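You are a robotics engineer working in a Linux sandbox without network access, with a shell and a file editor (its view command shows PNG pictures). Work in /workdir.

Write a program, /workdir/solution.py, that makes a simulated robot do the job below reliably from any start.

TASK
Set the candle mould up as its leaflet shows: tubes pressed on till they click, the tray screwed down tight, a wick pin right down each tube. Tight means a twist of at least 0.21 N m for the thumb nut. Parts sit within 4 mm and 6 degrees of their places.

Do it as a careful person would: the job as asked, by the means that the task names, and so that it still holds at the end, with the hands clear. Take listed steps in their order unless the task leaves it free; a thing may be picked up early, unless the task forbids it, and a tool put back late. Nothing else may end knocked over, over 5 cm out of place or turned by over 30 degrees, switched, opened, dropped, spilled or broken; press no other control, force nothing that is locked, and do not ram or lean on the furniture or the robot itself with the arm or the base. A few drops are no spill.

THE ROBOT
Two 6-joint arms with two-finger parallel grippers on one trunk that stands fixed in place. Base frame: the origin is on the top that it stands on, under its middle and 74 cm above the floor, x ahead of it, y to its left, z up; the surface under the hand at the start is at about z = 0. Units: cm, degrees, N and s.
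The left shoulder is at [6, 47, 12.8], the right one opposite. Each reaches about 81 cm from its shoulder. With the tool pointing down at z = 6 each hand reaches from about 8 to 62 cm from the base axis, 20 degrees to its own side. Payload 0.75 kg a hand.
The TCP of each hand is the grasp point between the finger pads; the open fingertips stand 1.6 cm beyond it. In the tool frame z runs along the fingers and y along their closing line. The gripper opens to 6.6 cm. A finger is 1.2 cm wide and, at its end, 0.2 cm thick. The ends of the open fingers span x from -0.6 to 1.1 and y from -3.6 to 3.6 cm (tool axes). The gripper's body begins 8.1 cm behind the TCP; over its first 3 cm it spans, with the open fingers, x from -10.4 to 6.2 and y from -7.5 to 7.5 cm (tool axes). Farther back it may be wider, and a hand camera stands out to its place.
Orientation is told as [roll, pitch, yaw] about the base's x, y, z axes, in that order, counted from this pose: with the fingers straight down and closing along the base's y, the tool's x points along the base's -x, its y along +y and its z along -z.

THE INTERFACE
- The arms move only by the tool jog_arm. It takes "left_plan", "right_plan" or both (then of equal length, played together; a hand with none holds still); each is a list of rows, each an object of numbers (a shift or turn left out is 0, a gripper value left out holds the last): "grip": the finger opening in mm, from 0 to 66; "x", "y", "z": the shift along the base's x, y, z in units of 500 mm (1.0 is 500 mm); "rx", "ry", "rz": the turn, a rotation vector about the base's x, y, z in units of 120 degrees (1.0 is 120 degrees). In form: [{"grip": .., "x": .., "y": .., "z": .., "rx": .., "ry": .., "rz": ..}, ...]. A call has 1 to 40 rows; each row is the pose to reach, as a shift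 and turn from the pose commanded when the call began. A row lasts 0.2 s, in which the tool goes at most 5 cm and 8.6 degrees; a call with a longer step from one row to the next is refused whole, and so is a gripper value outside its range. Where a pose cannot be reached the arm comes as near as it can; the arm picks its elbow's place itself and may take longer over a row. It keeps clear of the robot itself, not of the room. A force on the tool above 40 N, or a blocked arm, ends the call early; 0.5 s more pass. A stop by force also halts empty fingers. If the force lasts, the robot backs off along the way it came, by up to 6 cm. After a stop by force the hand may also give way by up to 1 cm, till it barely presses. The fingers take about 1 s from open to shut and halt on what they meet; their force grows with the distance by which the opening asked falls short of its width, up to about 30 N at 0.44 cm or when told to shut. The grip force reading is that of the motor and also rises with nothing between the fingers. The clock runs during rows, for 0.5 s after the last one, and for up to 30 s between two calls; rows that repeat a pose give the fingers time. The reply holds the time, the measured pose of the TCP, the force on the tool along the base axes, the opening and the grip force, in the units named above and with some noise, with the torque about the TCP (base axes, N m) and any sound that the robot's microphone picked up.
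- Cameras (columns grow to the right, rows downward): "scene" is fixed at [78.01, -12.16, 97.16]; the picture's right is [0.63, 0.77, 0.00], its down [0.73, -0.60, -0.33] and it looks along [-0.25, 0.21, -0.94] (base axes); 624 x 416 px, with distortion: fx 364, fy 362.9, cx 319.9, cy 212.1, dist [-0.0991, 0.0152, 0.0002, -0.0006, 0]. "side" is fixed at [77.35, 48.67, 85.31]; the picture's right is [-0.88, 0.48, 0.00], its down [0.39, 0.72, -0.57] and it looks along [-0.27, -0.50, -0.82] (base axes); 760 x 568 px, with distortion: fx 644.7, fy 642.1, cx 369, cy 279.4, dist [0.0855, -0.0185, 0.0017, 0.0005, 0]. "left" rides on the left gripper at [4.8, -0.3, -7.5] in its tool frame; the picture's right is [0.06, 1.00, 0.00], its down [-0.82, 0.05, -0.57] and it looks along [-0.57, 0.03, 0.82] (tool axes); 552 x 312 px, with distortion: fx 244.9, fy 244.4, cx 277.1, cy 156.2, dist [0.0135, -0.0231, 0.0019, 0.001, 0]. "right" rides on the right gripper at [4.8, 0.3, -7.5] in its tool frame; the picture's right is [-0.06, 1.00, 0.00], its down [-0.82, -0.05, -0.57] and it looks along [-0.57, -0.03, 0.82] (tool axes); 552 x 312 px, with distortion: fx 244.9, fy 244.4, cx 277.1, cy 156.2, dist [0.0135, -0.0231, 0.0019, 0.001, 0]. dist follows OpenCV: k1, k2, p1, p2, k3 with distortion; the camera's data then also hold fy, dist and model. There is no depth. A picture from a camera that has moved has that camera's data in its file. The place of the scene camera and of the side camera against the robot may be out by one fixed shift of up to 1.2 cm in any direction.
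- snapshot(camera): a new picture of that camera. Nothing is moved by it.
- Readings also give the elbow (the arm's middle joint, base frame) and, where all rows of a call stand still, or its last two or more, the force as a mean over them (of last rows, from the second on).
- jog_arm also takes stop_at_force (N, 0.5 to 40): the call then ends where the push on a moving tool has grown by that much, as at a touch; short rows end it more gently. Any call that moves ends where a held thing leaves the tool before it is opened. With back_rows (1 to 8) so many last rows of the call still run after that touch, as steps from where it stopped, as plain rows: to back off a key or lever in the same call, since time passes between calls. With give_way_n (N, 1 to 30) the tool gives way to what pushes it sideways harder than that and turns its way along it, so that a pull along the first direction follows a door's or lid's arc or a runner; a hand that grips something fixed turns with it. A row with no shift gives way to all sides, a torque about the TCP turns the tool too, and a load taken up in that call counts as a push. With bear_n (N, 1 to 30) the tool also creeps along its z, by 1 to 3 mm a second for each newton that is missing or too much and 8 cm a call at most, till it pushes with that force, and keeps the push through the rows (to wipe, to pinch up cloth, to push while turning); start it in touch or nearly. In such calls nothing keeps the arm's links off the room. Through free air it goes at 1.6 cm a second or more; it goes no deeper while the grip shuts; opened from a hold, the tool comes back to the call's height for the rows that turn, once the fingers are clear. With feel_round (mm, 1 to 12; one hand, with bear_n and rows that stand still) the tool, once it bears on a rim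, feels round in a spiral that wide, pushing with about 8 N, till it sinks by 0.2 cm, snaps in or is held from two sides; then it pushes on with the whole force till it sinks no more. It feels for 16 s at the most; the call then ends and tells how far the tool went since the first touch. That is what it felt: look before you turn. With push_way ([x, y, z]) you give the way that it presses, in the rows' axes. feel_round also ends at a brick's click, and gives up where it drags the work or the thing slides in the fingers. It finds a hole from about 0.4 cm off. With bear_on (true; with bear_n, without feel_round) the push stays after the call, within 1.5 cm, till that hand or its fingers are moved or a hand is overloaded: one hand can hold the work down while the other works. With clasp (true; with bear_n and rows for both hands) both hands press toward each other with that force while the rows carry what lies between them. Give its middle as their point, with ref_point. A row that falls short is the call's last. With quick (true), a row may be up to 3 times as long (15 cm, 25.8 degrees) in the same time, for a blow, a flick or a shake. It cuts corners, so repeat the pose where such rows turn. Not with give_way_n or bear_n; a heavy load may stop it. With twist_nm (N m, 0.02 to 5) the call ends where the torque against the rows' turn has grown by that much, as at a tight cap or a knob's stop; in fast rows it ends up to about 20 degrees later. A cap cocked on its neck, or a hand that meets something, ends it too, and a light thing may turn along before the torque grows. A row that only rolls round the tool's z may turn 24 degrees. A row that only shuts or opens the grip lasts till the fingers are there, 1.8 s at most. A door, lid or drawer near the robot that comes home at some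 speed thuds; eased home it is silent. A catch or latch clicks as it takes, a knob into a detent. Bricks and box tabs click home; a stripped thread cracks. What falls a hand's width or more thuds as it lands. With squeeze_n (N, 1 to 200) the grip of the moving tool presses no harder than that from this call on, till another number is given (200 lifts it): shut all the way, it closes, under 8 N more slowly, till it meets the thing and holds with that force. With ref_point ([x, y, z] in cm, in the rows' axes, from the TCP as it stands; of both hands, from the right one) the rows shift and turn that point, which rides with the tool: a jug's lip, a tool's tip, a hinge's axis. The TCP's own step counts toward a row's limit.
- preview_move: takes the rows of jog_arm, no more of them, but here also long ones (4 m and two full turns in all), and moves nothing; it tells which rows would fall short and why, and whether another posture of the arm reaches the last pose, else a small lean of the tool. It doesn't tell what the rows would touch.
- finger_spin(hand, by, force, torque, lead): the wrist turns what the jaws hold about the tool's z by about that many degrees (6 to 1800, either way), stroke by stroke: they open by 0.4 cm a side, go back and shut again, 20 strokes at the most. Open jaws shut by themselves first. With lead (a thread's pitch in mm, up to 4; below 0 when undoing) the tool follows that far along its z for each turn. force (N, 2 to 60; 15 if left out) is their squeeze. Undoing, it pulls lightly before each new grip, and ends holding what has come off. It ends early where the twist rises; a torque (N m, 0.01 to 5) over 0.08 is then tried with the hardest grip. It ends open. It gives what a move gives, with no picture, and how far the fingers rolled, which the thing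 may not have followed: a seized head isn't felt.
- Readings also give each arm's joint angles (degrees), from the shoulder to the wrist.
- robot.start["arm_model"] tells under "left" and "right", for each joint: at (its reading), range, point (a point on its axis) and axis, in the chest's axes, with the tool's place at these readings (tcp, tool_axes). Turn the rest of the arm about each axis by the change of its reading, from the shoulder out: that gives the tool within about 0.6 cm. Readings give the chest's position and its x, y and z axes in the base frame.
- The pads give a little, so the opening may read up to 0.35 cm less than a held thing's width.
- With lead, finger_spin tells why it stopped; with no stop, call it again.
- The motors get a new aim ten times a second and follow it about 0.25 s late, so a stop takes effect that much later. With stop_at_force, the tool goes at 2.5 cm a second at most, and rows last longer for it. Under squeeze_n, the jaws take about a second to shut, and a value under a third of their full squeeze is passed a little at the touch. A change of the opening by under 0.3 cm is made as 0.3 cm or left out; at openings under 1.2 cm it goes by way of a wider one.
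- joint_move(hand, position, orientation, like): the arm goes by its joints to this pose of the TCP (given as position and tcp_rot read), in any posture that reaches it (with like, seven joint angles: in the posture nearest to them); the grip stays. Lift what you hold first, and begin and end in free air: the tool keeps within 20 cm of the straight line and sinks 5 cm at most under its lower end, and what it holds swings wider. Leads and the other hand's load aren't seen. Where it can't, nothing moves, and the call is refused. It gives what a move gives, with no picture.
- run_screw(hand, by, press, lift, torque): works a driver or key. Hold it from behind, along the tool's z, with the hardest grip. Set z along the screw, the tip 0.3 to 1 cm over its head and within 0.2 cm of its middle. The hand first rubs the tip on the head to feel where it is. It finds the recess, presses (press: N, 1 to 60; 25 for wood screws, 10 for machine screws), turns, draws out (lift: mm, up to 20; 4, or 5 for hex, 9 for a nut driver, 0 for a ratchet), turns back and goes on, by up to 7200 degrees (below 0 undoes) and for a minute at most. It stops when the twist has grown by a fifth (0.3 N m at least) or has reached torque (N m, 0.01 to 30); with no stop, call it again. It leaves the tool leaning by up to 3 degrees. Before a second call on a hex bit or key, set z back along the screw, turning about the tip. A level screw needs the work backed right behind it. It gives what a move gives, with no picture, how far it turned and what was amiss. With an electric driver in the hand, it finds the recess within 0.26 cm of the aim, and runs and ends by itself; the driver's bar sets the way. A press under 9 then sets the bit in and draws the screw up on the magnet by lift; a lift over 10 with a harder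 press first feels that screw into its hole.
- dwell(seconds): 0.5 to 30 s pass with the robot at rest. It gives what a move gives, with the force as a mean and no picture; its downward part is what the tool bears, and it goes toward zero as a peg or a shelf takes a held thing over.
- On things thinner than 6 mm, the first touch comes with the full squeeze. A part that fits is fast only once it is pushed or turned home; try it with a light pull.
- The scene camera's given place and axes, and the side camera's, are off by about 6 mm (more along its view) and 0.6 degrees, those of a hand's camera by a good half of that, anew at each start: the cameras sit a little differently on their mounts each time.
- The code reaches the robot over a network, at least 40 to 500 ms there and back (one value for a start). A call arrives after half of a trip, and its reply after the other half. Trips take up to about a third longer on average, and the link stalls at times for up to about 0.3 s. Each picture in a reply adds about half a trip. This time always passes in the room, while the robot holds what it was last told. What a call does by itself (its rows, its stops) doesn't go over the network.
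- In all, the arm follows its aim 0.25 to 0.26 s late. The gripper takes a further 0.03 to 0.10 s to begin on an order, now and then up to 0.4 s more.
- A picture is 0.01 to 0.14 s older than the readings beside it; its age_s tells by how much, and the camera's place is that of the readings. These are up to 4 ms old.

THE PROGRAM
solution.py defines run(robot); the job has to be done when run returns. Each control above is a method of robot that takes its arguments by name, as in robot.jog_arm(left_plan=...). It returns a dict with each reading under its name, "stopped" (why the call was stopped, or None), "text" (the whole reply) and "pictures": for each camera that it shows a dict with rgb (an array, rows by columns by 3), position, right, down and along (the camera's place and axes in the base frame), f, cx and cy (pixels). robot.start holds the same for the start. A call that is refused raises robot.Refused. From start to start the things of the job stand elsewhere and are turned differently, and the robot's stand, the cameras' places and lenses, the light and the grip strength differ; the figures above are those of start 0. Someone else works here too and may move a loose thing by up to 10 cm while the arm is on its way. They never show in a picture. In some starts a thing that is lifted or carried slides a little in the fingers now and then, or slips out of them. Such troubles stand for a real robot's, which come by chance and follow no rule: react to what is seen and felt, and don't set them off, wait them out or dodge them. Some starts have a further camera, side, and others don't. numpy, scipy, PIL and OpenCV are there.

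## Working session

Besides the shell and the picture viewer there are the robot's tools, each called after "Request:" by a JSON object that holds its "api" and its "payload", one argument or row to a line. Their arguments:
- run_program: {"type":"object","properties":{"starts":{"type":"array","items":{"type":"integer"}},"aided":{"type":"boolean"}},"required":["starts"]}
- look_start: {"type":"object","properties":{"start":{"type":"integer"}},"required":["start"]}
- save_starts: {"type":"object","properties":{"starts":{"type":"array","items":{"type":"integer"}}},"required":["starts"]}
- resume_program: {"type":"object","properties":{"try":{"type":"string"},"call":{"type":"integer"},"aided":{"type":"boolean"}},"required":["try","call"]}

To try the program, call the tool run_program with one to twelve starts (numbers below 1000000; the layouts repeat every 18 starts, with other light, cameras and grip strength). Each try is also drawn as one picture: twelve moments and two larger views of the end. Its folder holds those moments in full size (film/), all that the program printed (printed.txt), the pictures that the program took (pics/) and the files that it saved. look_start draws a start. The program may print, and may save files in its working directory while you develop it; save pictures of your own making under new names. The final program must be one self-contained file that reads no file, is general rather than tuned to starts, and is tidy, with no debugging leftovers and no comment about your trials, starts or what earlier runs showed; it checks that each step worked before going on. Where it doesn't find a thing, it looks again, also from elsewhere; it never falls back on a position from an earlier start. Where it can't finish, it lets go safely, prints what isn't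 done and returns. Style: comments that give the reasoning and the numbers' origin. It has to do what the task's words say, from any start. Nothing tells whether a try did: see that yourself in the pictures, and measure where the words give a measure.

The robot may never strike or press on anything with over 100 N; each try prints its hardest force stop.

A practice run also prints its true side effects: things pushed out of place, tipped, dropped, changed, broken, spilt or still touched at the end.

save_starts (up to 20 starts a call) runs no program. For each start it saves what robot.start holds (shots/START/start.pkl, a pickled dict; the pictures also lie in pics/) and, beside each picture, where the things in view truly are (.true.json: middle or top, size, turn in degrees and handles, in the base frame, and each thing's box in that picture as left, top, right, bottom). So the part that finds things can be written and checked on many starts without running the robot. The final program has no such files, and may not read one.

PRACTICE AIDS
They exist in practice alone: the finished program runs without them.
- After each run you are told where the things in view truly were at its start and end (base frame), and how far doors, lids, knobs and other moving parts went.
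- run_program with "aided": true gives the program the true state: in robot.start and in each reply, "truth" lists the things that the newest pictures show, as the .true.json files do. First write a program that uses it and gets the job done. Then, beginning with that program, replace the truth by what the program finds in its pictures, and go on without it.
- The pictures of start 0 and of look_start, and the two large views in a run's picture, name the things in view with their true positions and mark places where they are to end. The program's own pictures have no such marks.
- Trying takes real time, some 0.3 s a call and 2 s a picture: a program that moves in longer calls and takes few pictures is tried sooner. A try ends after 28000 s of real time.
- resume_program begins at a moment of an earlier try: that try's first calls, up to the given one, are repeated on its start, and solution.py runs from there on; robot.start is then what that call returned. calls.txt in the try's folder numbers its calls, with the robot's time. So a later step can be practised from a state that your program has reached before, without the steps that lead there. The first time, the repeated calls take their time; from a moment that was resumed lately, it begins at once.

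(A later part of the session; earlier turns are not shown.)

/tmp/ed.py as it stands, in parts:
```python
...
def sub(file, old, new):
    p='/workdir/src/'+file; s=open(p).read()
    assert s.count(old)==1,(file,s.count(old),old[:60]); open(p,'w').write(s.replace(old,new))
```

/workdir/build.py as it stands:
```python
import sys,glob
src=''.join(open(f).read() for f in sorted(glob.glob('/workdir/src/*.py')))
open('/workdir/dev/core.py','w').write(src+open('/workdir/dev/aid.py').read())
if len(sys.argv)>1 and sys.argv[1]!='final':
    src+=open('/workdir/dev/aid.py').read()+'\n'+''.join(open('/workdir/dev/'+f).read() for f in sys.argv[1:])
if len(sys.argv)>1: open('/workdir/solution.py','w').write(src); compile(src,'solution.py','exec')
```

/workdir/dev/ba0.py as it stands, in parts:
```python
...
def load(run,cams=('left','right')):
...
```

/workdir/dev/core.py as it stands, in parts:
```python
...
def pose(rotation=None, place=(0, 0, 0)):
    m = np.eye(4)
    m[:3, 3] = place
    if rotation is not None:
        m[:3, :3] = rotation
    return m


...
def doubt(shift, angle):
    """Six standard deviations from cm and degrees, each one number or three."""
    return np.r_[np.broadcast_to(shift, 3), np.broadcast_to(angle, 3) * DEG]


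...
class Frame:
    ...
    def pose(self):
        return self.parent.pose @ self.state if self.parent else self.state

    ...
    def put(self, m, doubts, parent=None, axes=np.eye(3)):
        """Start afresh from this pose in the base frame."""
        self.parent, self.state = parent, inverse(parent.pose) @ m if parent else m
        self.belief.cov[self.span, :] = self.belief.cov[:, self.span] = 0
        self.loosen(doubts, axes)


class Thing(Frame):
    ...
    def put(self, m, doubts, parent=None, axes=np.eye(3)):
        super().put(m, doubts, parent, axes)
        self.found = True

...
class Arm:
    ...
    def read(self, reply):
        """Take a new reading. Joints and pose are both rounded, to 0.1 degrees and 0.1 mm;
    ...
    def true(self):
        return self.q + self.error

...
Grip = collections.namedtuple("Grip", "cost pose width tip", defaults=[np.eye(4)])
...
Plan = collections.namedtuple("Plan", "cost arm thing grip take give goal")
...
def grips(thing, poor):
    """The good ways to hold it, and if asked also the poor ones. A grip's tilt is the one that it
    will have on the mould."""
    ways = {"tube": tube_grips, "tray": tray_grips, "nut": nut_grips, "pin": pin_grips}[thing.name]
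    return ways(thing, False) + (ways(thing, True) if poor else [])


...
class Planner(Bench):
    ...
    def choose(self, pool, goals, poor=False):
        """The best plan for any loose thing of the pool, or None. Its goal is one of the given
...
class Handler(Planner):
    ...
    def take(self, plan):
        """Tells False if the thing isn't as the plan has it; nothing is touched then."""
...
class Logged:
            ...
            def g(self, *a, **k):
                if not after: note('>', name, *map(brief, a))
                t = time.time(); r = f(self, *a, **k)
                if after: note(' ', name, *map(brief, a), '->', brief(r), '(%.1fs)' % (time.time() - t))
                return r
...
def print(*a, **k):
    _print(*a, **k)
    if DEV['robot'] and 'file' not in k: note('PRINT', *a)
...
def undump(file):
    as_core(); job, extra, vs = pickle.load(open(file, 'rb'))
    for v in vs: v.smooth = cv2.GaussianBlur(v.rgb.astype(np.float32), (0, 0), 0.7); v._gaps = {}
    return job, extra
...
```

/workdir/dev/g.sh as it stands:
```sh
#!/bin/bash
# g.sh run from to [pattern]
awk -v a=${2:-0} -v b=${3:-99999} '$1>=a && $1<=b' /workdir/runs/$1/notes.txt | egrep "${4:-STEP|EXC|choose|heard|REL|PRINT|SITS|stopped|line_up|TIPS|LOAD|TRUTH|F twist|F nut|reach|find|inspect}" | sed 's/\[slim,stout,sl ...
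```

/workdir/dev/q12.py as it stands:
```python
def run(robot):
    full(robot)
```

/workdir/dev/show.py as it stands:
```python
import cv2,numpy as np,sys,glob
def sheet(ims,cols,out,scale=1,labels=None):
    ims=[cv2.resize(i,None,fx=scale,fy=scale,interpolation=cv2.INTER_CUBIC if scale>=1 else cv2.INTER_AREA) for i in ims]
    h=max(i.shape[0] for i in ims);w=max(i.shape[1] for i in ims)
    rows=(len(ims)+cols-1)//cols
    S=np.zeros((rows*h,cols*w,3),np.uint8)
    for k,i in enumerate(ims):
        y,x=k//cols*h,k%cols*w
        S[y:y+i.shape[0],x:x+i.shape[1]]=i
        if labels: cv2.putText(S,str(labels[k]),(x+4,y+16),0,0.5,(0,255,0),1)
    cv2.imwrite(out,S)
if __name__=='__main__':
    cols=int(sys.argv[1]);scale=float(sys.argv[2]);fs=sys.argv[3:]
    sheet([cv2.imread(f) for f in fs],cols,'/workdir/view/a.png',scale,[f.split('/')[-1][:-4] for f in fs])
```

```bash
cd /workdir; W=230 dev/g.sh 047_start60 156 260 '^ *[0-9]+ (>|PRINT|STEP|  find|  inspect|  choose|  grip|  look|  <)' | cut -c1-260 | head -90; ls runs/047_start60/o
```

```text
 156 STEP not all tubes are on
 156 choose [slim,stout] [@[-7.9 0. 6.4],@[-2.8 0. 6.4]] True -> None (0.0s)
 156 choose [slim,stout] -> None (0.0s)
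 156 > hunt [ 53. -23.7 -0. ] 
 157 look scene foot 0.81 tray 0.63 tubeB 0.89 pinB 0.78
 158 look side foot 0.75 tray 0.83 tubeB 0.96 pinB 0.86
 162 look right foot 0.93 tubeB 0.96
 162 find [slim,slim,stout] [ 35. 71. -42. -6.] -> ['[ 64.12 -41. 1.54]/91', None, None] (5.8s)
 162 choose [slim,stout] [@[-7.9 0. 6.4],@[-2.8 0. 6.4]] True -> None (0.0s)
 162 choose [slim,stout] -> None (0.0s)
 162 choose -> Plan(17.2 right slim take 2.4 [ 61.69 -41.12 2.17]/24 give 0.7 [43.56 -1.88 8.85]/65) goal @[-7.9 0. 6.4] (1.4s)
 162 > take Plan(17.2 right slim take 2.4 [ 61.69 -41.12 2.17]/24 give 0.7 [43.56 -1.88 8.85]/65) goal @[-7.9 0. 6.4]
 166 look right tubeB 0.87
 166 inspect right slim -> slim (1.2s)
 168 look right tubeB 0.96 slim 0.08
 168 PRINT Trouble: the tube has moved
 168 > recover
 168 > shed left
 168 > shed left
 168 > shed right
 168 > shed right
 168 > let_go right
 169 grip right 3.80 -> open 6.56 3.81 (1.1s)
 170 STEP not all tubes are on
 170 choose [slim,stout] [@[-7.9 0. 6.4],@[-2.8 0. 6.4]] True -> None (0.0s)
 170 choose [slim,stout] -> None (0.0s)
 170 > hunt [ 53. -23.6 -0. ] 
 171 look scene foot 0.78 tray 0.65 tubeB 0.89 pinB 0.78
 172 look side foot 0.83 tray 0.85 tubeB 0.95 pinB 0.87
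 176 look right foot 0.91 tray 0.81 tubeB 0.95
 176 find [slim,stout] [ 35. 71. -42. -6.] -> [None, None] (5.3s)
 176 choose [slim,stout] [@[-7.9 0. 6.4],@[-2.8 0. 6.4]] True -> None (0.0s)
 176 choose [slim,stout] -> None (0.0s)
 176 choose -> Plan(17.3 right slim take 2.5 [ 61.65 -41.46 2.15]/25 give 0.7 [43.48 -1.7 8.85]/65) goal @[-7.9 0. 6.4] (1.4s)
 176 > take Plan(17.3 right slim take 2.5 [ 61.65 -41.46 2.15]/25 give 0.7 [43.48 -1.7 8.85]/65) goal @[-7.9 0. 6.4]
 180 look right tubeB 0.96
 180 inspect right slim -> None (1.0s)
 180 choose [slim,stout] [@[-7.9 0. 6.4],@[-2.8 0. 6.4]] True -> None (0.0s)
 180 choose [slim,stout] -> None (0.0s)
 180 choose [@[-7.9 0. 6.4],@[-2.8 0. 6.4]] True -> Plan(10.7 right stout take 4.7 [ 70.75 -19.38 2.95]/62 give 0.2 [44.05 2.97 10.88]/35) goal @[-2.8 0. 6.4] (2.6s)
 180 choose -> Plan(10.7 right stout take 4.7 [ 70.75 -19.38 2.95]/62 give 0.2 [44.05 2.97 10.88]/35) goal @[-2.8 0. 6.4] (3.2s)
 180 > take Plan(10.7 right stout take 4.7 [ 70.75 -19.38 2.95]/62 give 0.2 [44.05 2.97 10.88]/35) goal @[-2.8 0. 6.4]
 183 look right tray 0.86 tubeB 0.89
 183 inspect right stout -> stout (1.2s)
 185 look right tray 0.93 tubeB 0.80 stout 0.65
 191 < jog_arm {} heard: thud, thud
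 191 grip right 0 -> open 6.56 0.00 (1.6s)
 191 PRINT Trouble: the fingers closed to 0.0 cm on the tube
 191 > recover
 191 > shed left
 191 > shed left
 191 > shed right
 191 > shed right
 191 > let_go right
 192 grip right 5.10 -> open 6.56 5.15 (1.5s)
 193 STEP not all tubes are on
 193 choose [slim,stout] [@[-7.9 0. 6.4],@[-2.8 0. 6.4]] True -> None (0.0s)
 193 choose [slim,stout] -> None (0.0s)
 193 > hunt [ 53.1 -23.5 -0. ] 
 194 look scene foot 0.78 tray 0.62 tubeB 0.89 pinB 0.77
 195 look side foot 0.81 tray 0.86 tubeB 0.93 pinB 0.86
 199 look right foot 1.00 tray 0.78 tubeB 0.96
 199 find [slim,slim,stout] [ 35. 71. -42. -6.] -> [None, None, None] (5.6s)
 199 choose [slim,stout] [@[-7.9 0. 6.4],@[-2.8 0. 6.4]] True -> None (0.0s)
 199 choose [slim,stout] -> None (0.0s)
 199 choose [@[-7.9 0. 6.4],@[-2.8 0. 6.4]] True -> Plan(10.4 right stout take 4.5 [ 70.71 -19.59 3. ]/62 give 0.2 [44.14 2.95 10.88]/35) goal @[-2.8 0. 6.4] (2.5s)
 199 choose -> Plan(10.4 right stout take 4.5 [ 70.71 -19.59 3. ]/62 give 0.2 [44.14 2.95 10.88]/35) goal @[-2.8 0. 6.4] (3.1s)
 199 > take Plan(10.4 right stout take 4.5 [ 70.71 -19.59 3. ]/62 give 0.2 [44.14 2.95 10.88]/35) goal @[-2.8 0. 6.4]
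 203 look right tray 0.70 tubeB 0.78
 203 inspect right stout -> None (1.2s)
 203 choose [slim,stout] [@[-7.9 0. 6.4],@[-2.8 0. 6.4]] True -> None (0.0s)
 203 choose [slim,stout] -> None (0.0s)
 203 choose [@[-7.9 0. 6.4],@[-2.8 0. 6.4]] True -> None (0.0s)
 203 choose -> None (0.0s)
 203 > hunt [ 71.2 -15.2 2.2] 
 204 look scene foot 0.79 tray 0.65 tubeB 0.89 pinB 0.75
 205 look side foot 0.82 tray 0.86 tubeB 0.93 pinB 0.86
 209 look right tray 0.83 tubeB 0.97
 209 find [stout,slim,slim,stout] [ 53. 89. -33. 3.] -> [None, None, None, None] (5.9s)
 209 choose [slim,stout] [@[-7.9 0. 6.4],@[-2.8 0. 6.4]] True -> None (0.0s)
 209 choose [slim,stout] -> None (0.0s)
 209 choose [@[-7.9 0. 6.4],@[-2.8 0. 6.4]] True -> None (0.0s)
 209 choose -> None (0.0s)
 212 look right foot 0.82 tray 0.70 tubeB 0.95
 212 find [stout,slim,slim,stout] [ 35. 71. -33. 3.] -> [None, None, None, None] (5.4s)
 212 choose [slim,stout] [@[-7.9 0. 6.4],@[-2.8 0. 6.4]] True -> None (0.0s)
 212 choose [slim,stout] -> None (0.0s)
 212 choose [@[-7.9 0. 6.4],@[-2.8 0. 6.4]] True -> None (0.0s)
 212 choose -> None (0.0s)
 215 look right tubeB 0.92
0157_scene.jpg
0158_side.jpg
0162_right.jpg
0166_right.jpg
0168_right.jpg
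0171_scene.jpg
0172_side.jpg
0176_right.jpg
0180_right.jpg
0183_right.jpg
0185_right.jpg
0194_scene.jpg
0195_side.jpg
0199_right.jpg
0203_right.jpg
0204_scene.jpg
0205_side.jpg
0209_right.jpg
0212_right.jpg
0215_right.jpg
0219_right.jpg
0222_right.jpg
0224_right.jpg
0230_right.jpg
0236_left.jpg
0237_left.jpg
0238_right.jpg
0246_left.jpg
0247_right.jpg
0249_left.jpg
0250_right.jpg
```

```bash
cd /workdir; W=260 dev/g.sh 047_start60 180 192 | cut -c1-260; python3 dev/show.py 2 0.6 runs/047_start60/o/0183_right.jpg runs/047_start60/o/0185_right.jpg runs/047_start60/o/0166_right.jpg runs/047_start60/o/0168_right.jpg runs/047_start60/o/0171_scene.jpg runs/047_start60/o/0180_right.jpg; sed -n 1,243p src/g_plan.py
```

```text
 180 inspect right slim -> None (1.0s)
 180 choose [slim,stout] [@[-7.9 0. 6.4],@[-2.8 0. 6.4]] True -> None (0.0s)
 180 choose [slim,stout] -> None (0.0s)
 180 choose [@[-7.9 0. 6.4],@[-2.8 0. 6.4]] True -> Plan(10.7 right stout take 4.7 [ 70.75 -19.38 2.95]/62 give 0.2 [44.05 2.97 10.88]/35) goal @[-2.8 0. 6.4] (2.6s)
 180 choose -> Plan(10.7 right stout take 4.7 [ 70.75 -19.38 2.95]/62 give 0.2 [44.05 2.97 10.88]/35) goal @[-2.8 0. 6.4] (3.2s)
 183 inspect right stout -> stout (1.2s)
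 191 < jog_arm {} heard: thud, thud
 191 PRINT Trouble: the fingers closed to 0.0 cm on the tube


# ---------------------------------------------------------------------------------------------
# Choosing how to take a thing: the grip has to suit both where it lies and where it is to go.
# ---------------------------------------------------------------------------------------------
PAD_MIDDLE = 0.3  # the pads' middle along the tool's x
HOVER = 7.0  # from this far off the hand takes a last look
SPINS = [pose(rot_z(a)) for a in range(0, 360, 15)]
FLIP = pose(rot_x(180))
# How far a thing is lifted off its place, and from how far over its goal it is lowered.
RISES = {"tube": (6, 4), "tray": (4, 6.5), "nut": (4, 4), "pin": (10.5, 10.5)}
DETOUR = 6  # what it costs to set a thing down and take it anew

# `pose` is the tool in the held thing's frame; `tip` is how the thing tips as the pads close on it.
Grip = collections.namedtuple("Grip", "cost pose width tip", defaults=[np.eye(4)])
Stance = collections.namedtuple("Stance", "cost pose way")  # the tool there; its way to and fro
Plan = collections.namedtuple("Plan", "cost arm thing grip take give goal")


class Place:
    """Where a thing is to go: a pose in the frame of a base, or else on the table."""

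    def __init__(self, base, at, kind=None):
        self.base, self.at, self.kind = base, at, kind
        self.thing, self.fast = None, False  # what is in it, and whether that is clicked or tight

    @property
    def pose(self):
        return self.base.pose @ self.at if self.base else self.at

    def above(self, height):
        """Along its own axis: over a pin's length, a degree of tilt makes more than a hole's play."""
        return self.pose @ pose(None, height * UP)

    def fill(self, thing):
        self.thing = thing
        thing.put(self.pose, doubt(0.05, 3 / thing.radius), self.base)


def grip_at(point, tilt, roll, depth, azimuth=0):
    """The tool in a thing's frame, with this point of it between the pads, `depth` beyond the TCP."""
    return pose(leaning(azimuth, tilt, roll), point) @ pose(None, (-PAD_MIDDLE, 0, -depth))


def low_grip(x, y, floor, tilt, roll, azimuth=0):
    """A grip whose fingertips stay 3 mm above the height `floor`, on which the thing rests."""
    return grip_at((x, y, floor + 0.3 + 0.7 * math.cos(tilt * DEG) + 0.55 * math.sin(tilt * DEG)),
                   tilt, roll, 0.9, azimuth)


def width(thing):
    return 2 * {"tube": TUBE_RADIUS.get(thing.kind), "nut": NUT_RADIUS, "pin": PIN_HEAD_RADIUS,
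                "tray": TRAY_WIDTH / 2}[thing.name]


LEANS = list(itertools.product(range(0, 71, 10), (0, 180)))  # the hand's tilt and roll


def tube_grips(tube, poor):
    """Pressing is the harder for the wrist, the more it is tilted. A tube that lies far out and
    crosswise is reached only by taking its end askew, so that the closing pads swing it round."""
    holds = [(z, 1.15) for z in (3.7, 2.5, 0.5, -1.5)] + [(3.7, 0.5)] if poor else [(2.5, 0.5), (0.5, 0.5)]
    return [Grip((tilt / 60) ** 2 + abs(2.5 - z) / 3 + (roll == 0) / 2 + abs(skew) / 5,
                 grip_at((0, 0, z), tilt, roll, depth), width(tube),
                 pose(rot_x(skew), z * UP) @ pose(None, -z * UP))
            for tilt in range(25, 76 + 10 * poor, 10) for roll in (0, 180) for z, depth in holds
            for skew in ((0, -25, 25) if (z, depth) == (3.7, 1.15) and tilt < 70 else (0,))]


def tray_grips(tray, poor):
    """Across both walls or by one, but not where a fingertip would catch in a large hole. At the
    end of its reach the hand has to lean away from a side wall, and so tips the tray up."""
    holds = [(x, y, 0) for x in ((6.5, 9) if poor else (0, 5.2, 7.5)) for y in (0, -2.62, 2.62)]
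    holds += [(10, y, 90 * way) for y in ((-1.4, 1.4) if poor else (0,)) for way in (-1, 1)]
    level = [Grip((tilt / 50) ** 2 + (x / 4) ** 2 + (y != 0 or azimuth != 0) / 2,
                  low_grip(-x, y, TRAY_FLOOR, tilt + 5 * poor, roll, azimuth),
                  TRAY_WALL if y or azimuth else width(tray))
             for tilt, roll in LEANS for x, y, azimuth in holds]
    tipping = [Grip((tilt / 50) ** 2 + (x / 4) ** 2 + tip / 5, low_grip(-x, y, 0.35, tilt, roll), TRAY_WALL,
                    pose(rot_x(-tip * np.sign(y)), (0, y, 0)) @ pose(None, (0, -y, 0)))
               for tilt, roll in LEANS * poor for x in (7, 8.8) for y in (-2.62, 2.62) for tip in (12, 22)]
    return level + tipping


def nut_grips(nut, poor):
    sides = (np.eye(4), FLIP)[:1 + upside_down(nut)]
    return [Grip((tilt / 30) ** 2 + (side is FLIP), side @ low_grip(0, 0, -NUT_HEIGHT / 2, tilt, roll),
                 width(nut)) for tilt, roll in LEANS * (not poor) for side in sides]


def pin_grips(pin, poor):
    """The own camera sees a pin's tip past its head, and within the picture, only at some tilts.
    A pin that lies has to be taken with the very fingertips, or they would meet the table."""
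    holds = [(0.5, 1.3), (0.5, 1.45), (1.0, 1.35)] if poor else [(1.0, 0.9)]
    return [Grip((tilt / 60) ** 2 + 1.5 * (tilt in (20, 30) if roll else tilt > 10),
                 grip_at((0, 0, PIN_LENGTH - below), tilt, roll, depth), width(pin))
            for tilt, roll in LEANS + [(80, 180)] * poor for below, depth in holds]


def grips(thing, poor):
    """The good ways to hold it, and if asked also the poor ones. A grip's tilt is the one that it
    will have on the mould."""
    ways = {"tube": tube_grips, "tray": tray_grips, "nut": nut_grips, "pin": pin_grips}[thing.name]
    return ways(thing, False) + (ways(thing, True) if poor else [])


def likenesses(thing, m, flips=False):
    """The poses in which the thing looks just as it does in this one."""
    if thing.name == "tray":
        return [m, m @ SPINS[12]]
    if abs(m[2, 2]) < 0.99:  # let one of them have the hand straight above
        m = m @ pose(rot_z(heading(-m[2, :2])))
    ends = (np.eye(4), FLIP)[:1 + (flips and thing.name == "tube")]
    return [m @ end @ spin for end in ends for spin in SPINS]


class Planner(Bench):
    def crowding(self, arm, poses, parts, but):
        """What it costs to be so near to things. The farther a part of the arm is from the
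        fingertips, the more room it needs; from the wrist on, it is 8 mm at the very least."""
        joints = [arm.reach(m, 0) for m in poses]
        if any(q is None for q in joints):
            return np.inf
        balls = np.array([arm.balls(q, parts) for q in joints])
        need = 0.25 + 0.1 * np.linalg.norm(balls[0, :, :3] - poses[0][:3, 3], axis=1)
        soft = [thing for thing in self.tubes + self.nuts if thing.parent is None]
        gaps = self.gaps(arm, balls, but, alone=True, soft=soft)
        tight = (2 - gaps / need).clip(0) ** 2
        return np.inf if (gaps < 0.8 * (need > 2)).any() else tight.max() + 0.05 * tight.sum() / len(poses)

    def blind(self, arm, m):
        """Whether a post of the mould would stand close in front of the hand's camera. Then only the
        other camera sees the load, and its distance from that one may be 4 mm out."""
        eye = self.cameras[arm.side].state[:3, 3]
        near, far = apply(inverse(self.foot.pose) @ m, [eye, 0.35 * eye])
        return self.foot.shape.hides(far[None], near, 0.3)[0]

    def stance(self, arm, poses, opening, rise, bound=np.inf, but=()):
        """The cheapest of these tool poses from which the hand can also go up by `rise`. What has
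        failed twice is tried at another angle, and what goes on failing, elsewhere or by the other arm."""
        options, parts, best = [], hand_balls(min(OPEN, opening)), Stance(bound, None, None)
        for m in poses:
            q = arm.reach(m) if m[2, 2] < 0.1 and abs(m[2, 1]) < 0.75 else None
            above = None if q is None else arm.reach(shifted(m, rise * UP))
            if above is not None:
                near = [angle for far, angle in (apart(m, other) for other in arm.tried) if far < 3]
                stale = 4 * max(0, sum(angle < 22 for angle in near) - 1) + 4 * max(0, len(near) - 2) ** 2
                options.append((max(arm.strain(q), arm.strain(above)) + 4 * m[2, 1] ** 2 + stale, m))
        for cost, m in sorted(options, key=lambda option: option[0]):
            if cost < best.cost:
                cost += self.crowding(arm, [m], parts, but) + 2 * DETOUR * self.blind(arm, m)
            for extra, way in enumerate((-m[:3, 2], unit(UP - m[:3, 2]), UP)):
                if cost + extra / 3 < best.cost:
                    path = [shifted(m, way * d) for d in (1.5, 3, 5, HOVER)]
                    total = cost + extra / 3 + self.crowding(arm, path, parts, but)
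                    best = Stance(total, m, way) if total < best.cost else best
        return best

    def extend(self, plans, m, giving, bound=np.inf, every=False):
        """Add to each plan a stance for taking or giving its thing in pose m. Tells the plans that
        cost less than `bound`, the cheapest first; unless `every`, only that one counts."""
        if not plans:
            return []
        longer, thing, field = [], plans[0].thing, "give" if giving else "take"
        poses, gone = likenesses(thing, m, flips=not giving), [thing] * (not np.allclose(m, thing.pose))
        for plan in plans:
            if plan.cost < bound:
                tool = plan.grip.pose if giving else plan.grip.tip @ plan.grip.pose
                opening, rise = plan.grip.width + (1 if giving else 1.6), RISES[thing.name][giving]
                tools = [m @ tool for m in poses]
                stance = self.stance(plan.arm, tools, opening, rise, bound - plan.cost, gone)
                if stance.pose is not None:
                    longer.append(plan._replace(cost=plan.cost + stance.cost, **{field: stance}))
                    bound = bound if every else longer[-1].cost
        return sorted(longer, key=lambda plan: plan.cost)

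    def endings(self, blanks, goals):
        """The ways to give a thing at the goals. Those far from the thing's side of the table
        come first: a filled place is in the hand's way."""
        thing = blanks[0].thing
        shoulder = min((arm.kin.shoulder for arm in self.arms.values()), key=lambda s: norm(s - thing.place))
        order = sorted(goals, key=lambda goal: -norm(goal.pose[:3, 3] - shoulder))
        plans = [plan._replace(cost=plan.cost + 13 * skipped * (thing.name != "nut"), goal=goal)
                 for skipped, goal in enumerate(order) if goal.kind == thing.kind
                 for plan in self.extend(blanks, goal.pose, True, every=True)]
        plans.sort(key=lambda plan: plan.cost)
        # Once the mould is built up, its tray may be the only place that both hands reach.
        relays = [self.tray.pose @ pose(None, (x, 0, TRAY_FLOOR + NUT_HEIGHT / 2))
                  for x in np.arange(-5.4, 5.5, 1.8) if thing in self.nuts]
        plans += [plan._replace(cost=plan.cost + DETOUR + onward.cost, goal=Place(None, spot))
                  for spot in relays for onward in self.extend(plans, spot, False)[:1]
                  for plan in self.extend(blanks, spot, True, every=True)]
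        return sorted(plans, key=lambda plan: plan.cost)

    def bare_places(self, thing):
        """Places on the table where there is room for the thing. Not all that lies about is known,
        nor the table's edge; so as far as the scene camera can see, it has to show bare wood there."""
        places = grid(np.arange(27, 67, 3), np.arange(-51, 52, 3), [0])
        room = np.min([other.shape.distance(apply(inverse(other.pose), places + UP)) for other in self.things
                       if other.found and other is not thing], 0)
        places = places[(room > (8 if thing in self.pins else width(thing) / 2 + 1.6))
                        & (ground(self, self.nuts[0], places) == 0)]
        view, patches = self.samples["scene"], places[:, None] + grid(*[np.linspace(-3.5, 3.5, 6)] * 2, [0])
        view.hiders = self.hiders()
        shown = view.shows(patches.reshape(-1, 3)).reshape(patches.shape[:2])
        wood = shown & (view.painted("wood", view.project(patches)) > 0.4)
        return places[wood.sum(1) > np.maximum(0.9 * shown.sum(1), 16)]

    def spots(self, thing):
        """Poses in which a small thing can be set down on the table. A nut is turned over in two
        quarter turns, by way of its rim; the fingers need room under a pin. A tube may also stand
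        in the tray, which is still on the table then."""
        if thing is self.tray:
            return []
        m = {"tube": pose(None, TUBE_LENGTH / 2 * UP), "nut": pose(None, NUT_HEIGHT / 2 * UP),
             "pin": pose(rot_y(90), (-PIN_LENGTH / 2, 0, 1.3))}[thing.name]
        m = pose(rot_y(90), NUT_RADIUS * UP) if upside_down(thing) else m
        places = list(self.random.permutation(self.bare_places(thing)))
        if thing in self.tubes:
            places += [apply(self.tray.pose, (x, 0, TRAY_FLOOR)) for x in np.linspace(-7, 7, 5)]
        return [pose(rot_z(self.random.uniform(0, 360)), place) @ m for place in places]

    def choose(self, pool, goals, poor=False):
        """The best plan for any loose thing of the pool, or None. Its goal is one of the given
        ones, or else a place on the table from which the thing is to be taken anew."""
        loose = [thing for thing in pool if thing.found and thing.parent in (None, self.pin_board)]
        blanks = {thing: [Plan(grip.cost, arm, thing, grip, None, None, None)
                          for arm in self.arms.values() for grip in grips(thing, poor)]
                  for thing in loose if any(goal.kind == thing.kind for goal in goals)}
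        endings = {thing: self.endings(plans, goals) for thing, plans in blanks.items()}
        best = Plan(np.inf, *[None] * 6)
        for thing, plans in endings.items():
            best = (self.extend(plans, thing.pose, False, best.cost) or [best])[0]
        for thing, plans in endings.items():
            spare = best.cost - DETOUR - (plans[0].cost if plans else np.inf)
            beginnings = self.extend(blanks[thing], thing.pose, False, spare, every=True) if spare > 0 else []
            for spot in self.spots(thing) if beginnings else ():
                for first in self.extend(beginnings, spot, True, best.cost - DETOUR - plans[0].cost)[:1]:
                    for second in self.extend(plans, spot, False, best.cost - DETOUR - first.cost)[:1]:
                        best = first._replace(cost=first.cost + second.cost + DETOUR, goal=Place(None, spot))
        if not poor and (not best.arm or max(best.take.cost, best.give.cost) > 6):
            return self.choose(pool, goals, True)
        return best if best.arm else None
```

View /workdir/view/a.png

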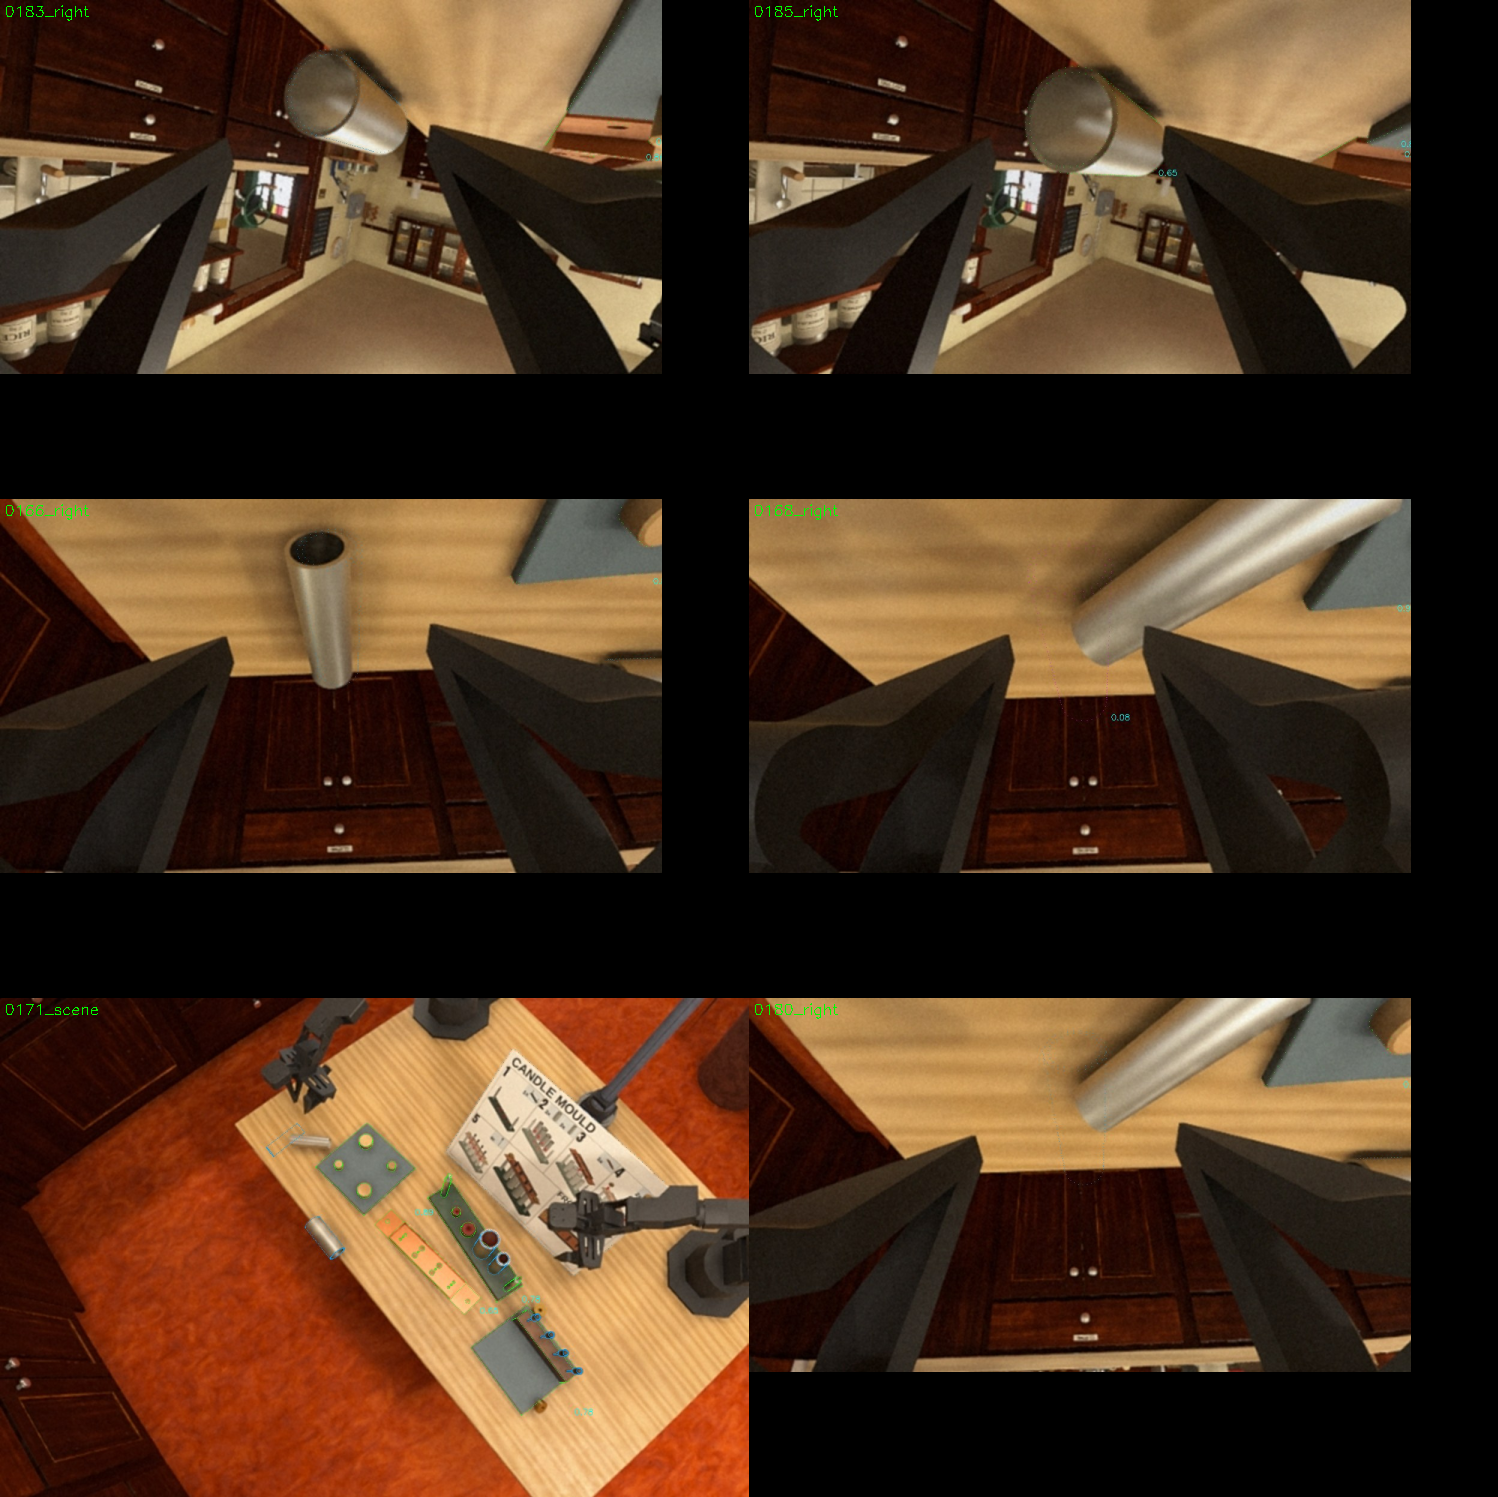

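```bash
cd /workdir; ls shots | tr '\n' ' '; python3 - <<'E'
import json,glob
for s in (6,24,42,60):
    for f in glob.glob(f'shots/{s}/pics/*scene*.true.json'):
        T=json.load(open(f)); T=T if isinstance(T,list) else T.get('things',T)
        print(s,[(t['name'][:5],t['centre'],t.get('yaw'),t.get('tilt')) for t in T if 'mould tube' in t['name']])
E
W=200 dev/g.sh 046_start60 0 160 'find \[|> take' | cut -c1-220; grep -n "TABLE" src/*.py; W=260 dev/g.sh 047_start60 180 192 '.' | cut -c1-220; python3 dev/show.py 3 0.5 runs/046_start60/o/00{0,2,3}*scene.jpg runs/046_start60/o/01*scene.jpg; ls runs/046_start60/o/*scene* | head -20
```

```text
0 1 10 11 12 13 14 15 16 17 2 3 4 5 6 7 8 9 6 [('slim ', [64.2, -41.9, 1.4], 93.0, 90), ('stout', [71.4, -15.7, 2.1], -180.0, 90), ('stout', [49.1, -29.1, 5.7], 95.0, 0), ('slim ', [54.2, -21.5, 2.3], -135.0, 90)]
 0 find [leaflet] [ 14 78 -64 64] -> ['[32.4 7.41 -0. ]/150'] (4.3s)
 0 find [foot] [ 14 78 -64 64] -> ['[43.25 6.4 0. ]/180'] (23.0s)
 0 find [tubeB] [ 14 78 -64 64] -> ['[ 51.4 -23.09 0. ]/180'] (13.2s)
 0 find [pinB] [ 14 78 -64 64] -> ['[52.52 33.67 0. ]/180'] (21.2s)
 0 find [tray] [ 14 78 -64 64] -> ['[54.58 3.01 -0. ]/180'] (15.1s)
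 34 find [ 35. 71. -42. -6.] -> ['[ 53.89 -21.06 2.37]/90', '[ 71.06 -15.27 2.11]/89', None, '[ 48.77 -28.63 5.74]/180', None, None] (21.9s)
 34 > take Plan(7.2 right slim take 0.7 [ 52.16 -18.96 3.52]/25 give 5.3 [45.32 13.15 9.12]/65) goal @[7.9 0. 6.4]
 115 find [slim,stout,slim,stout] [ 35. 71. -42. -6.] -> [None, '[ 48.92 -28.69 5.72]/180', None, None] (6.4s)
 115 > take Plan(3.3 right stout take 1.0 [ 48.79 -28.92 8.75]/55 give 1.0 [44.83 9.02 9.44]/55) goal @[2.8 0. 6.4]
src/e_find.py:7:TABLE = (14, 78, -64, 64)  # x and y from, to: what the two arms can reach in front of them
src/f_bench.py:94:                 if TABLE[0] < p[0] < TABLE[1] and TABLE[2] < p[1] < TABLE[3]]
src/f_bench.py:118:                    find(self, wide, [thing], TABLE, 0.35)
src/f_bench.py:123:                near = self.foot.place if self.foot.found else np.array([np.mean(TABLE[:2]), 0, 0])
 180 look right tubeB 0.96
 180 inspect right slim -> None (1.0s)
 180 choose [slim,stout] [@[-7.9 0. 6.4],@[-2.8 0. 6.4]] True -> None (0.0s)
 180 choose [slim,stout] -> None (0.0s)
 180 choose [@[-7.9 0. 6.4],@[-2.8 0. 6.4]] True -> Plan(10.7 right stout take 4.7 [ 70.75 -19.38 2.95]/62 give 0.2 [44.05 2.97 10.88]/35) goal @[-2.8 0. 6.4] (2.6s)
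 180 choose -> Plan(10.7 right stout take 4.7 [ 70.75 -19.38 2.95]/62 give 0.2 [44.05 2.97 10.88]/35) goal @[-2.8 0. 6.4] (3.2s)
 180 > take Plan(10.7 right stout take 4.7 [ 70.75 -19.38 2.95]/62 give 0.2 [44.05 2.97 10.88]/35) goal @[-2.8 0. 6.4]
 182 travel right [ 8.2 46.7 69.8 76.2 43.1 -115.5] -> None (6.9s)
 183 look right tray 0.86 tubeB 0.89
 183 inspect right stout -> stout (1.2s)
 185 look right tray 0.93 tubeB 0.80 stout 0.65
 186 settle right [ 69.03 -22.18 4.65]/62 0.30 -> 0.24 (1.4s)
 188 settle right [ 70.33 -20.18 3.37]/62 0.15 -> 0.11 (1.1s)
 190 settle right [ 70.71 -19.59 3. ]/62 0.15 -> 0.14 (1.1s)
 191 < jog_arm {} heard: thud, thud
 191 grip right 0 -> open 6.56 0.00 (1.6s)
 191 PRINT Trouble: the fingers closed to 0.0 cm on the tube
 191 > recover
 191 > shed left
 191 > shed left
 191 > shed right
 191 > shed right
 191 > let_go right
 192 grip right 5.10 -> open 6.56 5.15 (1.5s)
runs/046_start60/o/0005_scene.jpg
runs/046_start60/o/0007_scene.jpg
runs/046_start60/o/0029_scene.jpg
runs/046_start60/o/0110_scene.jpg
runs/046_start60/o/0157_scene.jpg
runs/046_start60/o/0166_scene.jpg
runs/046_start60/o/0259_scene.jpg
runs/046_start60/o/0331_scene.jpg
runs/046_start60/o/0418_scene.jpg
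runs/046_start60/o/0508_scene.jpg
runs/046_start60/o/0597_scene.jpg
runs/046_start60/o/0687_scene.jpg
runs/046_start60/o/0774_scene.jpg[ WARN:0@0.031] global loadsave.cpp:275 findDecoder imread_('runs/046_start60/o/003*scene.jpg'): can't open/read file: check file path/integrity
Traceback (most recent call last):
  File "/workdir/dev/show.py", line 14, in <module>
    sheet([cv2.imread(f) for f in fs],cols,'/workdir/view/a.png',scale,[f.split('/')[-1][:-4] for f in fs])
    ~~~~~^^^^^^^^^^^^^^^^^^^^^^^^^^^^^^^^^^^^^^^^^^^^^^^^^^^^^^^^^^^^^^^^^^^^^^^^^^^^^^^^^^^^^^^^^^^^^^^^^^
  File "/workdir/dev/show.py", line 3, in sheet
    ims=[cv2.resize(i,None,fx=scale,fy=scale,interpolation=cv2.INTER_CUBIC if scale>=1 else cv2.INTER_AREA) for i in ims]
         ~~~~~~~~~~^^^^^^^^^^^^^^^^^^^^^^^^^^^^^^^^^^^^^^^^^^^^^^^^^^^^^^^^^^^^^^^^^^^^^^^^^^^^^^^^^^^^^^^^
cv2.error: OpenCV(4.12.0) /io/opencv/modules/imgproc/src/resize.cpp:4208: error: (-215:Assertion failed) !ssize.empty() in function 'resize'
```

View /workdir/view/a.png

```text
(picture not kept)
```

```bash
cd /workdir; for r in $(ls -d runs/*_start6 runs/*_start42 runs/046_start60); do echo == $r; grep -h -A22 -E "> take Plan\(.* stout take [0-9.]+ \[ ?(69|70|71|72)" $r/notes.txt 2>/dev/null | grep -E "> take|inspect|grip |PRINT|thud|LOAD|put_down|bring" | cut -c1-200 | head -14; done; W=200 dev/g.sh 046_start60 156 260 '> take|inspect|grip |PRINT|thud|LOAD|put_down|bring' | cut -c1-200 | head -30
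```

```text
== runs/037_start6
 155 > take Plan(21.5 right stout take 15.5 [ 71.11 -19.99   2.73]/45 give 4.2 [44.38  2.77 11.02]/55) goal @[-2.8  0.   6.4]
 157   inspect right stout -> stout (0.8s)
 164   grip right 0 -> open 6.60 3.95 (1.9s)
 166    LOAD stout slid 1 moved [ 0.07  0.01 -0.01] [ 0.31 -0.05 -0.4 ] open 3.95 t 305
 166 > bring right [44.32  3.57  6.42]/180
 175    LOAD stout slid 1 moved [-0.29  0.08  0.34] [-0.32  0.37 -0.47] open 3.95 t 326
== runs/041_start42
 100 > take Plan(14.6 right stout take 12.3 [ 70.91 -20.08   2.84]/44 give 0.6 [45.02  8.32 11.01]/55) goal @[2.8 0.  6.4]
 103   inspect right stout -> stout (1.4s)
 108   grip right 0 -> open 2.37 3.94 (2.5s)
 110    LOAD stout slid 1 moved [-0.15  0.01  0.16] [ 0.49  2.27 -0.7 ] open 3.94 t 240
 110 > bring right [45.11  9.1   6.41]/180
 120    LOAD stout slid 1 moved [ 0.11 -0.01  0.01] [ 0.01 -2.09 -0.09] open 3.94 t 270
== runs/046_start60
 162 > take Plan(18.2 right stout take 17.1 [ 70.75 -19.43   3.05]/52 give 0.1 [44.39  2.68 10.71]/45) goal @[-2.8  0.   6.4]
 165   inspect right stout -> None (1.1s)
 162 > take Plan(18.2 right stout take 17.1 [ 70.75 -19.43 3.05]/52 give 0.1 [44.39 2.68 10.71]/45) goal @[-2.8 0. 6.4]
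 165 inspect right stout -> None (1.1s)
 258 PRINT Trouble: no tube is to be seen where a hand can take it
```

```bash
cd /workdir; rm -rf /tmp/src_bak10; cp -r src /tmp/src_bak10; cat > /tmp/e1.py <<'E'
exec(open('/tmp/ed.py').read())
sub('g_plan.py', '''DETOUR = 6  # what it costs to set a thing down and take it anew
''', '''DETOUR = 6  # what it costs to set a thing down and take it anew
DARING = 25  # a grip that costs so much is tried only after two failures
''')
sub('g_plan.py', '''    crosswise is reached only by taking its end askew, so that the closing pads swing it round."""
    holds = [(z, 1.15) for z in (3.7, 2.5, 0.5, -1.5)] + [(3.7, 0.5)] if poor else [(2.5, 0.5), (0.5, 0.5)]
    return [Grip((tilt / 60) ** 2 + abs(2.5 - z) / 3 + (roll == 0) / 2 + abs(skew) / 5,
''', '''    crosswise is reached only by taking its end askew. That is daring: the closing pads swing it
    round, and its other end goes out toward the table's edge."""
    holds = [(z, 1.15) for z in (3.7, 2.5, 0.5, -1.5)] + [(3.7, 0.5)] if poor else [(2.5, 0.5), (0.5, 0.5)]
    return [Grip((tilt / 60) ** 2 + abs(2.5 - z) / 3 + (roll == 0) / 2 + DARING * (skew != 0),
''')
sub('g_plan.py', '''            for skew in ((0, -25, 25) if (z, depth) == (3.7, 1.15) and tilt < 70 else (0,))]''',
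 '''            for skew in ((0, -25, 25) if z > 2 and depth > 1 and tilt < 70 else (0,))]''')
sub('g_plan.py', '''        blanks = {thing: [Plan(grip.cost, arm, thing, grip, None, None, None)
                          for arm in self.arms.values() for grip in grips(thing, poor)]
''', '''        blanks = {thing: [Plan(grip.cost, arm, thing, grip, None, None, None) for arm in self.arms.values()
                          for grip in grips(thing, poor) if grip.cost < DARING or self.failures > 1]
''')
E
cat /tmp/ed.py; python3 /tmp/e1.py; awk 'length>110{print FILENAME": "FNR}' src/*.py; python3 build.py; cd dev; python3 - <<'E'
from core import *
job,count=undump('/workdir/runs/047_start60/c0170.ck')
print([ (t.kind,t.place) for t in job.tubes if t.found and not t.parent])
for t in job.tubes:
    if t.found and not t.parent and t.kind=='slim': t.found=False
t=[t for t in job.tubes if t.found and not t.parent][0]
goals=[s for s in job.seats if not s.thing]
print('max cost', {n:max(g.cost for g in grips(x,True) if g.cost<25) for n,x in (('tube',t),('tray',job.tray),('pin',job.pins[0]),('nut',job.nuts[0]))}, sum(g.cost>=25 for g in grips(job.tray,True)))
for f in (0,2):
    job.failures=f
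    p=job.choose(job.tubes,goals); print(f, p and (p.grip.cost, p.take.cost))
m=t.pose.copy(); m[:2,3]=(68.8,-9.2); t.put(m,doubt(.1,1))
for f in (0,2):
    job.failures=f
    p=job.choose(job.tubes,goals); print(f, p and (p.grip.cost, p.take.cost, p.grip.pose[:3,3]))
E
cd ..; python3 build.py q12.py
```

```text
import sys
def sub(file, old, new):
    p='/workdir/src/'+file; s=open(p).read()
    assert s.count(old)==1,(file,s.count(old),old[:60]); open(p,'w').write(s.replace(old,new))
[('stout', array([ 71.28, -14.99,   2.12])), ('slim', array([ 64.09, -41.33,   1.59]))]
max cost {'tube': 3.8402777777777777, 'tray': 11.200000000000001, 'pin': 2.8611111111111116, 'nut': 5.4444444444444455} 0
   0   choose [slim,stout,slim,stout,slim,stout] [@[-7.9  0.   6.4],@[-2.8  0.   6.4]] True -> Plan(19.3 right stout take 14.4 [ 70.91 -19.59   2.83]/44 give 3.2 [44.36  3.04 11.02]/55) goal @[-2.8  0.   6.4] (2.2s)
   0   choose [slim,stout,slim,stout,slim,stout] [@[-7.9  0.   6.4],@[-2.8  0.   6.4]] -> Plan(19.3 right stout take 14.4 [ 70.91 -19.59   2.83]/44 give 3.2 [44.36  3.04 11.02]/55) goal @[-2.8  0.   6.4] (2.7s)
0 (1.7402777777777778, np.float64(14.370911049493765))
   0   choose [slim,stout,slim,stout,slim,stout] [@[-7.9  0.   6.4],@[-2.8  0.   6.4]] True -> Plan(19.3 right stout take 14.4 [ 70.91 -19.59   2.83]/44 give 3.2 [44.36  3.04 11.02]/55) goal @[-2.8  0.   6.4] (3.1s)
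   0   choose [slim,stout,slim,stout,slim,stout] [@[-7.9  0.   6.4],@[-2.8  0.   6.4]] -> Plan(19.3 right stout take 14.4 [ 70.91 -19.59   2.83]/44 give 3.2 [44.36  3.04 11.02]/55) goal @[-2.8  0.   6.4] (3.7s)
2 (1.7402777777777778, np.float64(14.370911049493765))
   0   choose [slim,stout,slim,stout,slim,stout] [@[-7.9  0.   6.4],@[-2.8  0.   6.4]] True -> Plan(12.4 right stout take 11.3 [ 68.31 -13.49   3.05]/52 give 0.1 [44.4   2.79 10.71]/45) goal @[-2.8  0.   6.4] (2.2s)
   0   choose [slim,stout,slim,stout,slim,stout] [@[-7.9  0.   6.4],@[-2.8  0.   6.4]] -> Plan(12.4 right stout take 11.3 [ 68.31 -13.49   3.05]/52 give 0.1 [44.4   2.79 10.71]/45) goal @[-2.8  0.   6.4] (2.8s)
0 (0.9625000000000001, np.float64(11.273655099006799), array([-1.03, -0.  ,  4.3 ]))
   0   choose [slim,stout,slim,stout,slim,stout] [@[-7.9  0.   6.4],@[-2.8  0.   6.4]] True -> Plan(12.4 right stout take 11.3 [ 68.31 -13.49   3.05]/52 give 0.1 [44.4   2.79 10.71]/45) goal @[-2.8  0.   6.4] (3.1s)
   0   choose [slim,stout,slim,stout,slim,stout] [@[-7.9  0.   6.4],@[-2.8  0.   6.4]] -> Plan(12.4 right stout take 11.3 [ 68.31 -13.49   3.05]/52 give 0.1 [44.4   2.79 10.71]/45) goal @[-2.8  0.   6.4] (3.7s)
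2 (0.9625000000000001, np.float64(11.273655099006799), array([-1.03, -0.  ,  4.3 ]))
```

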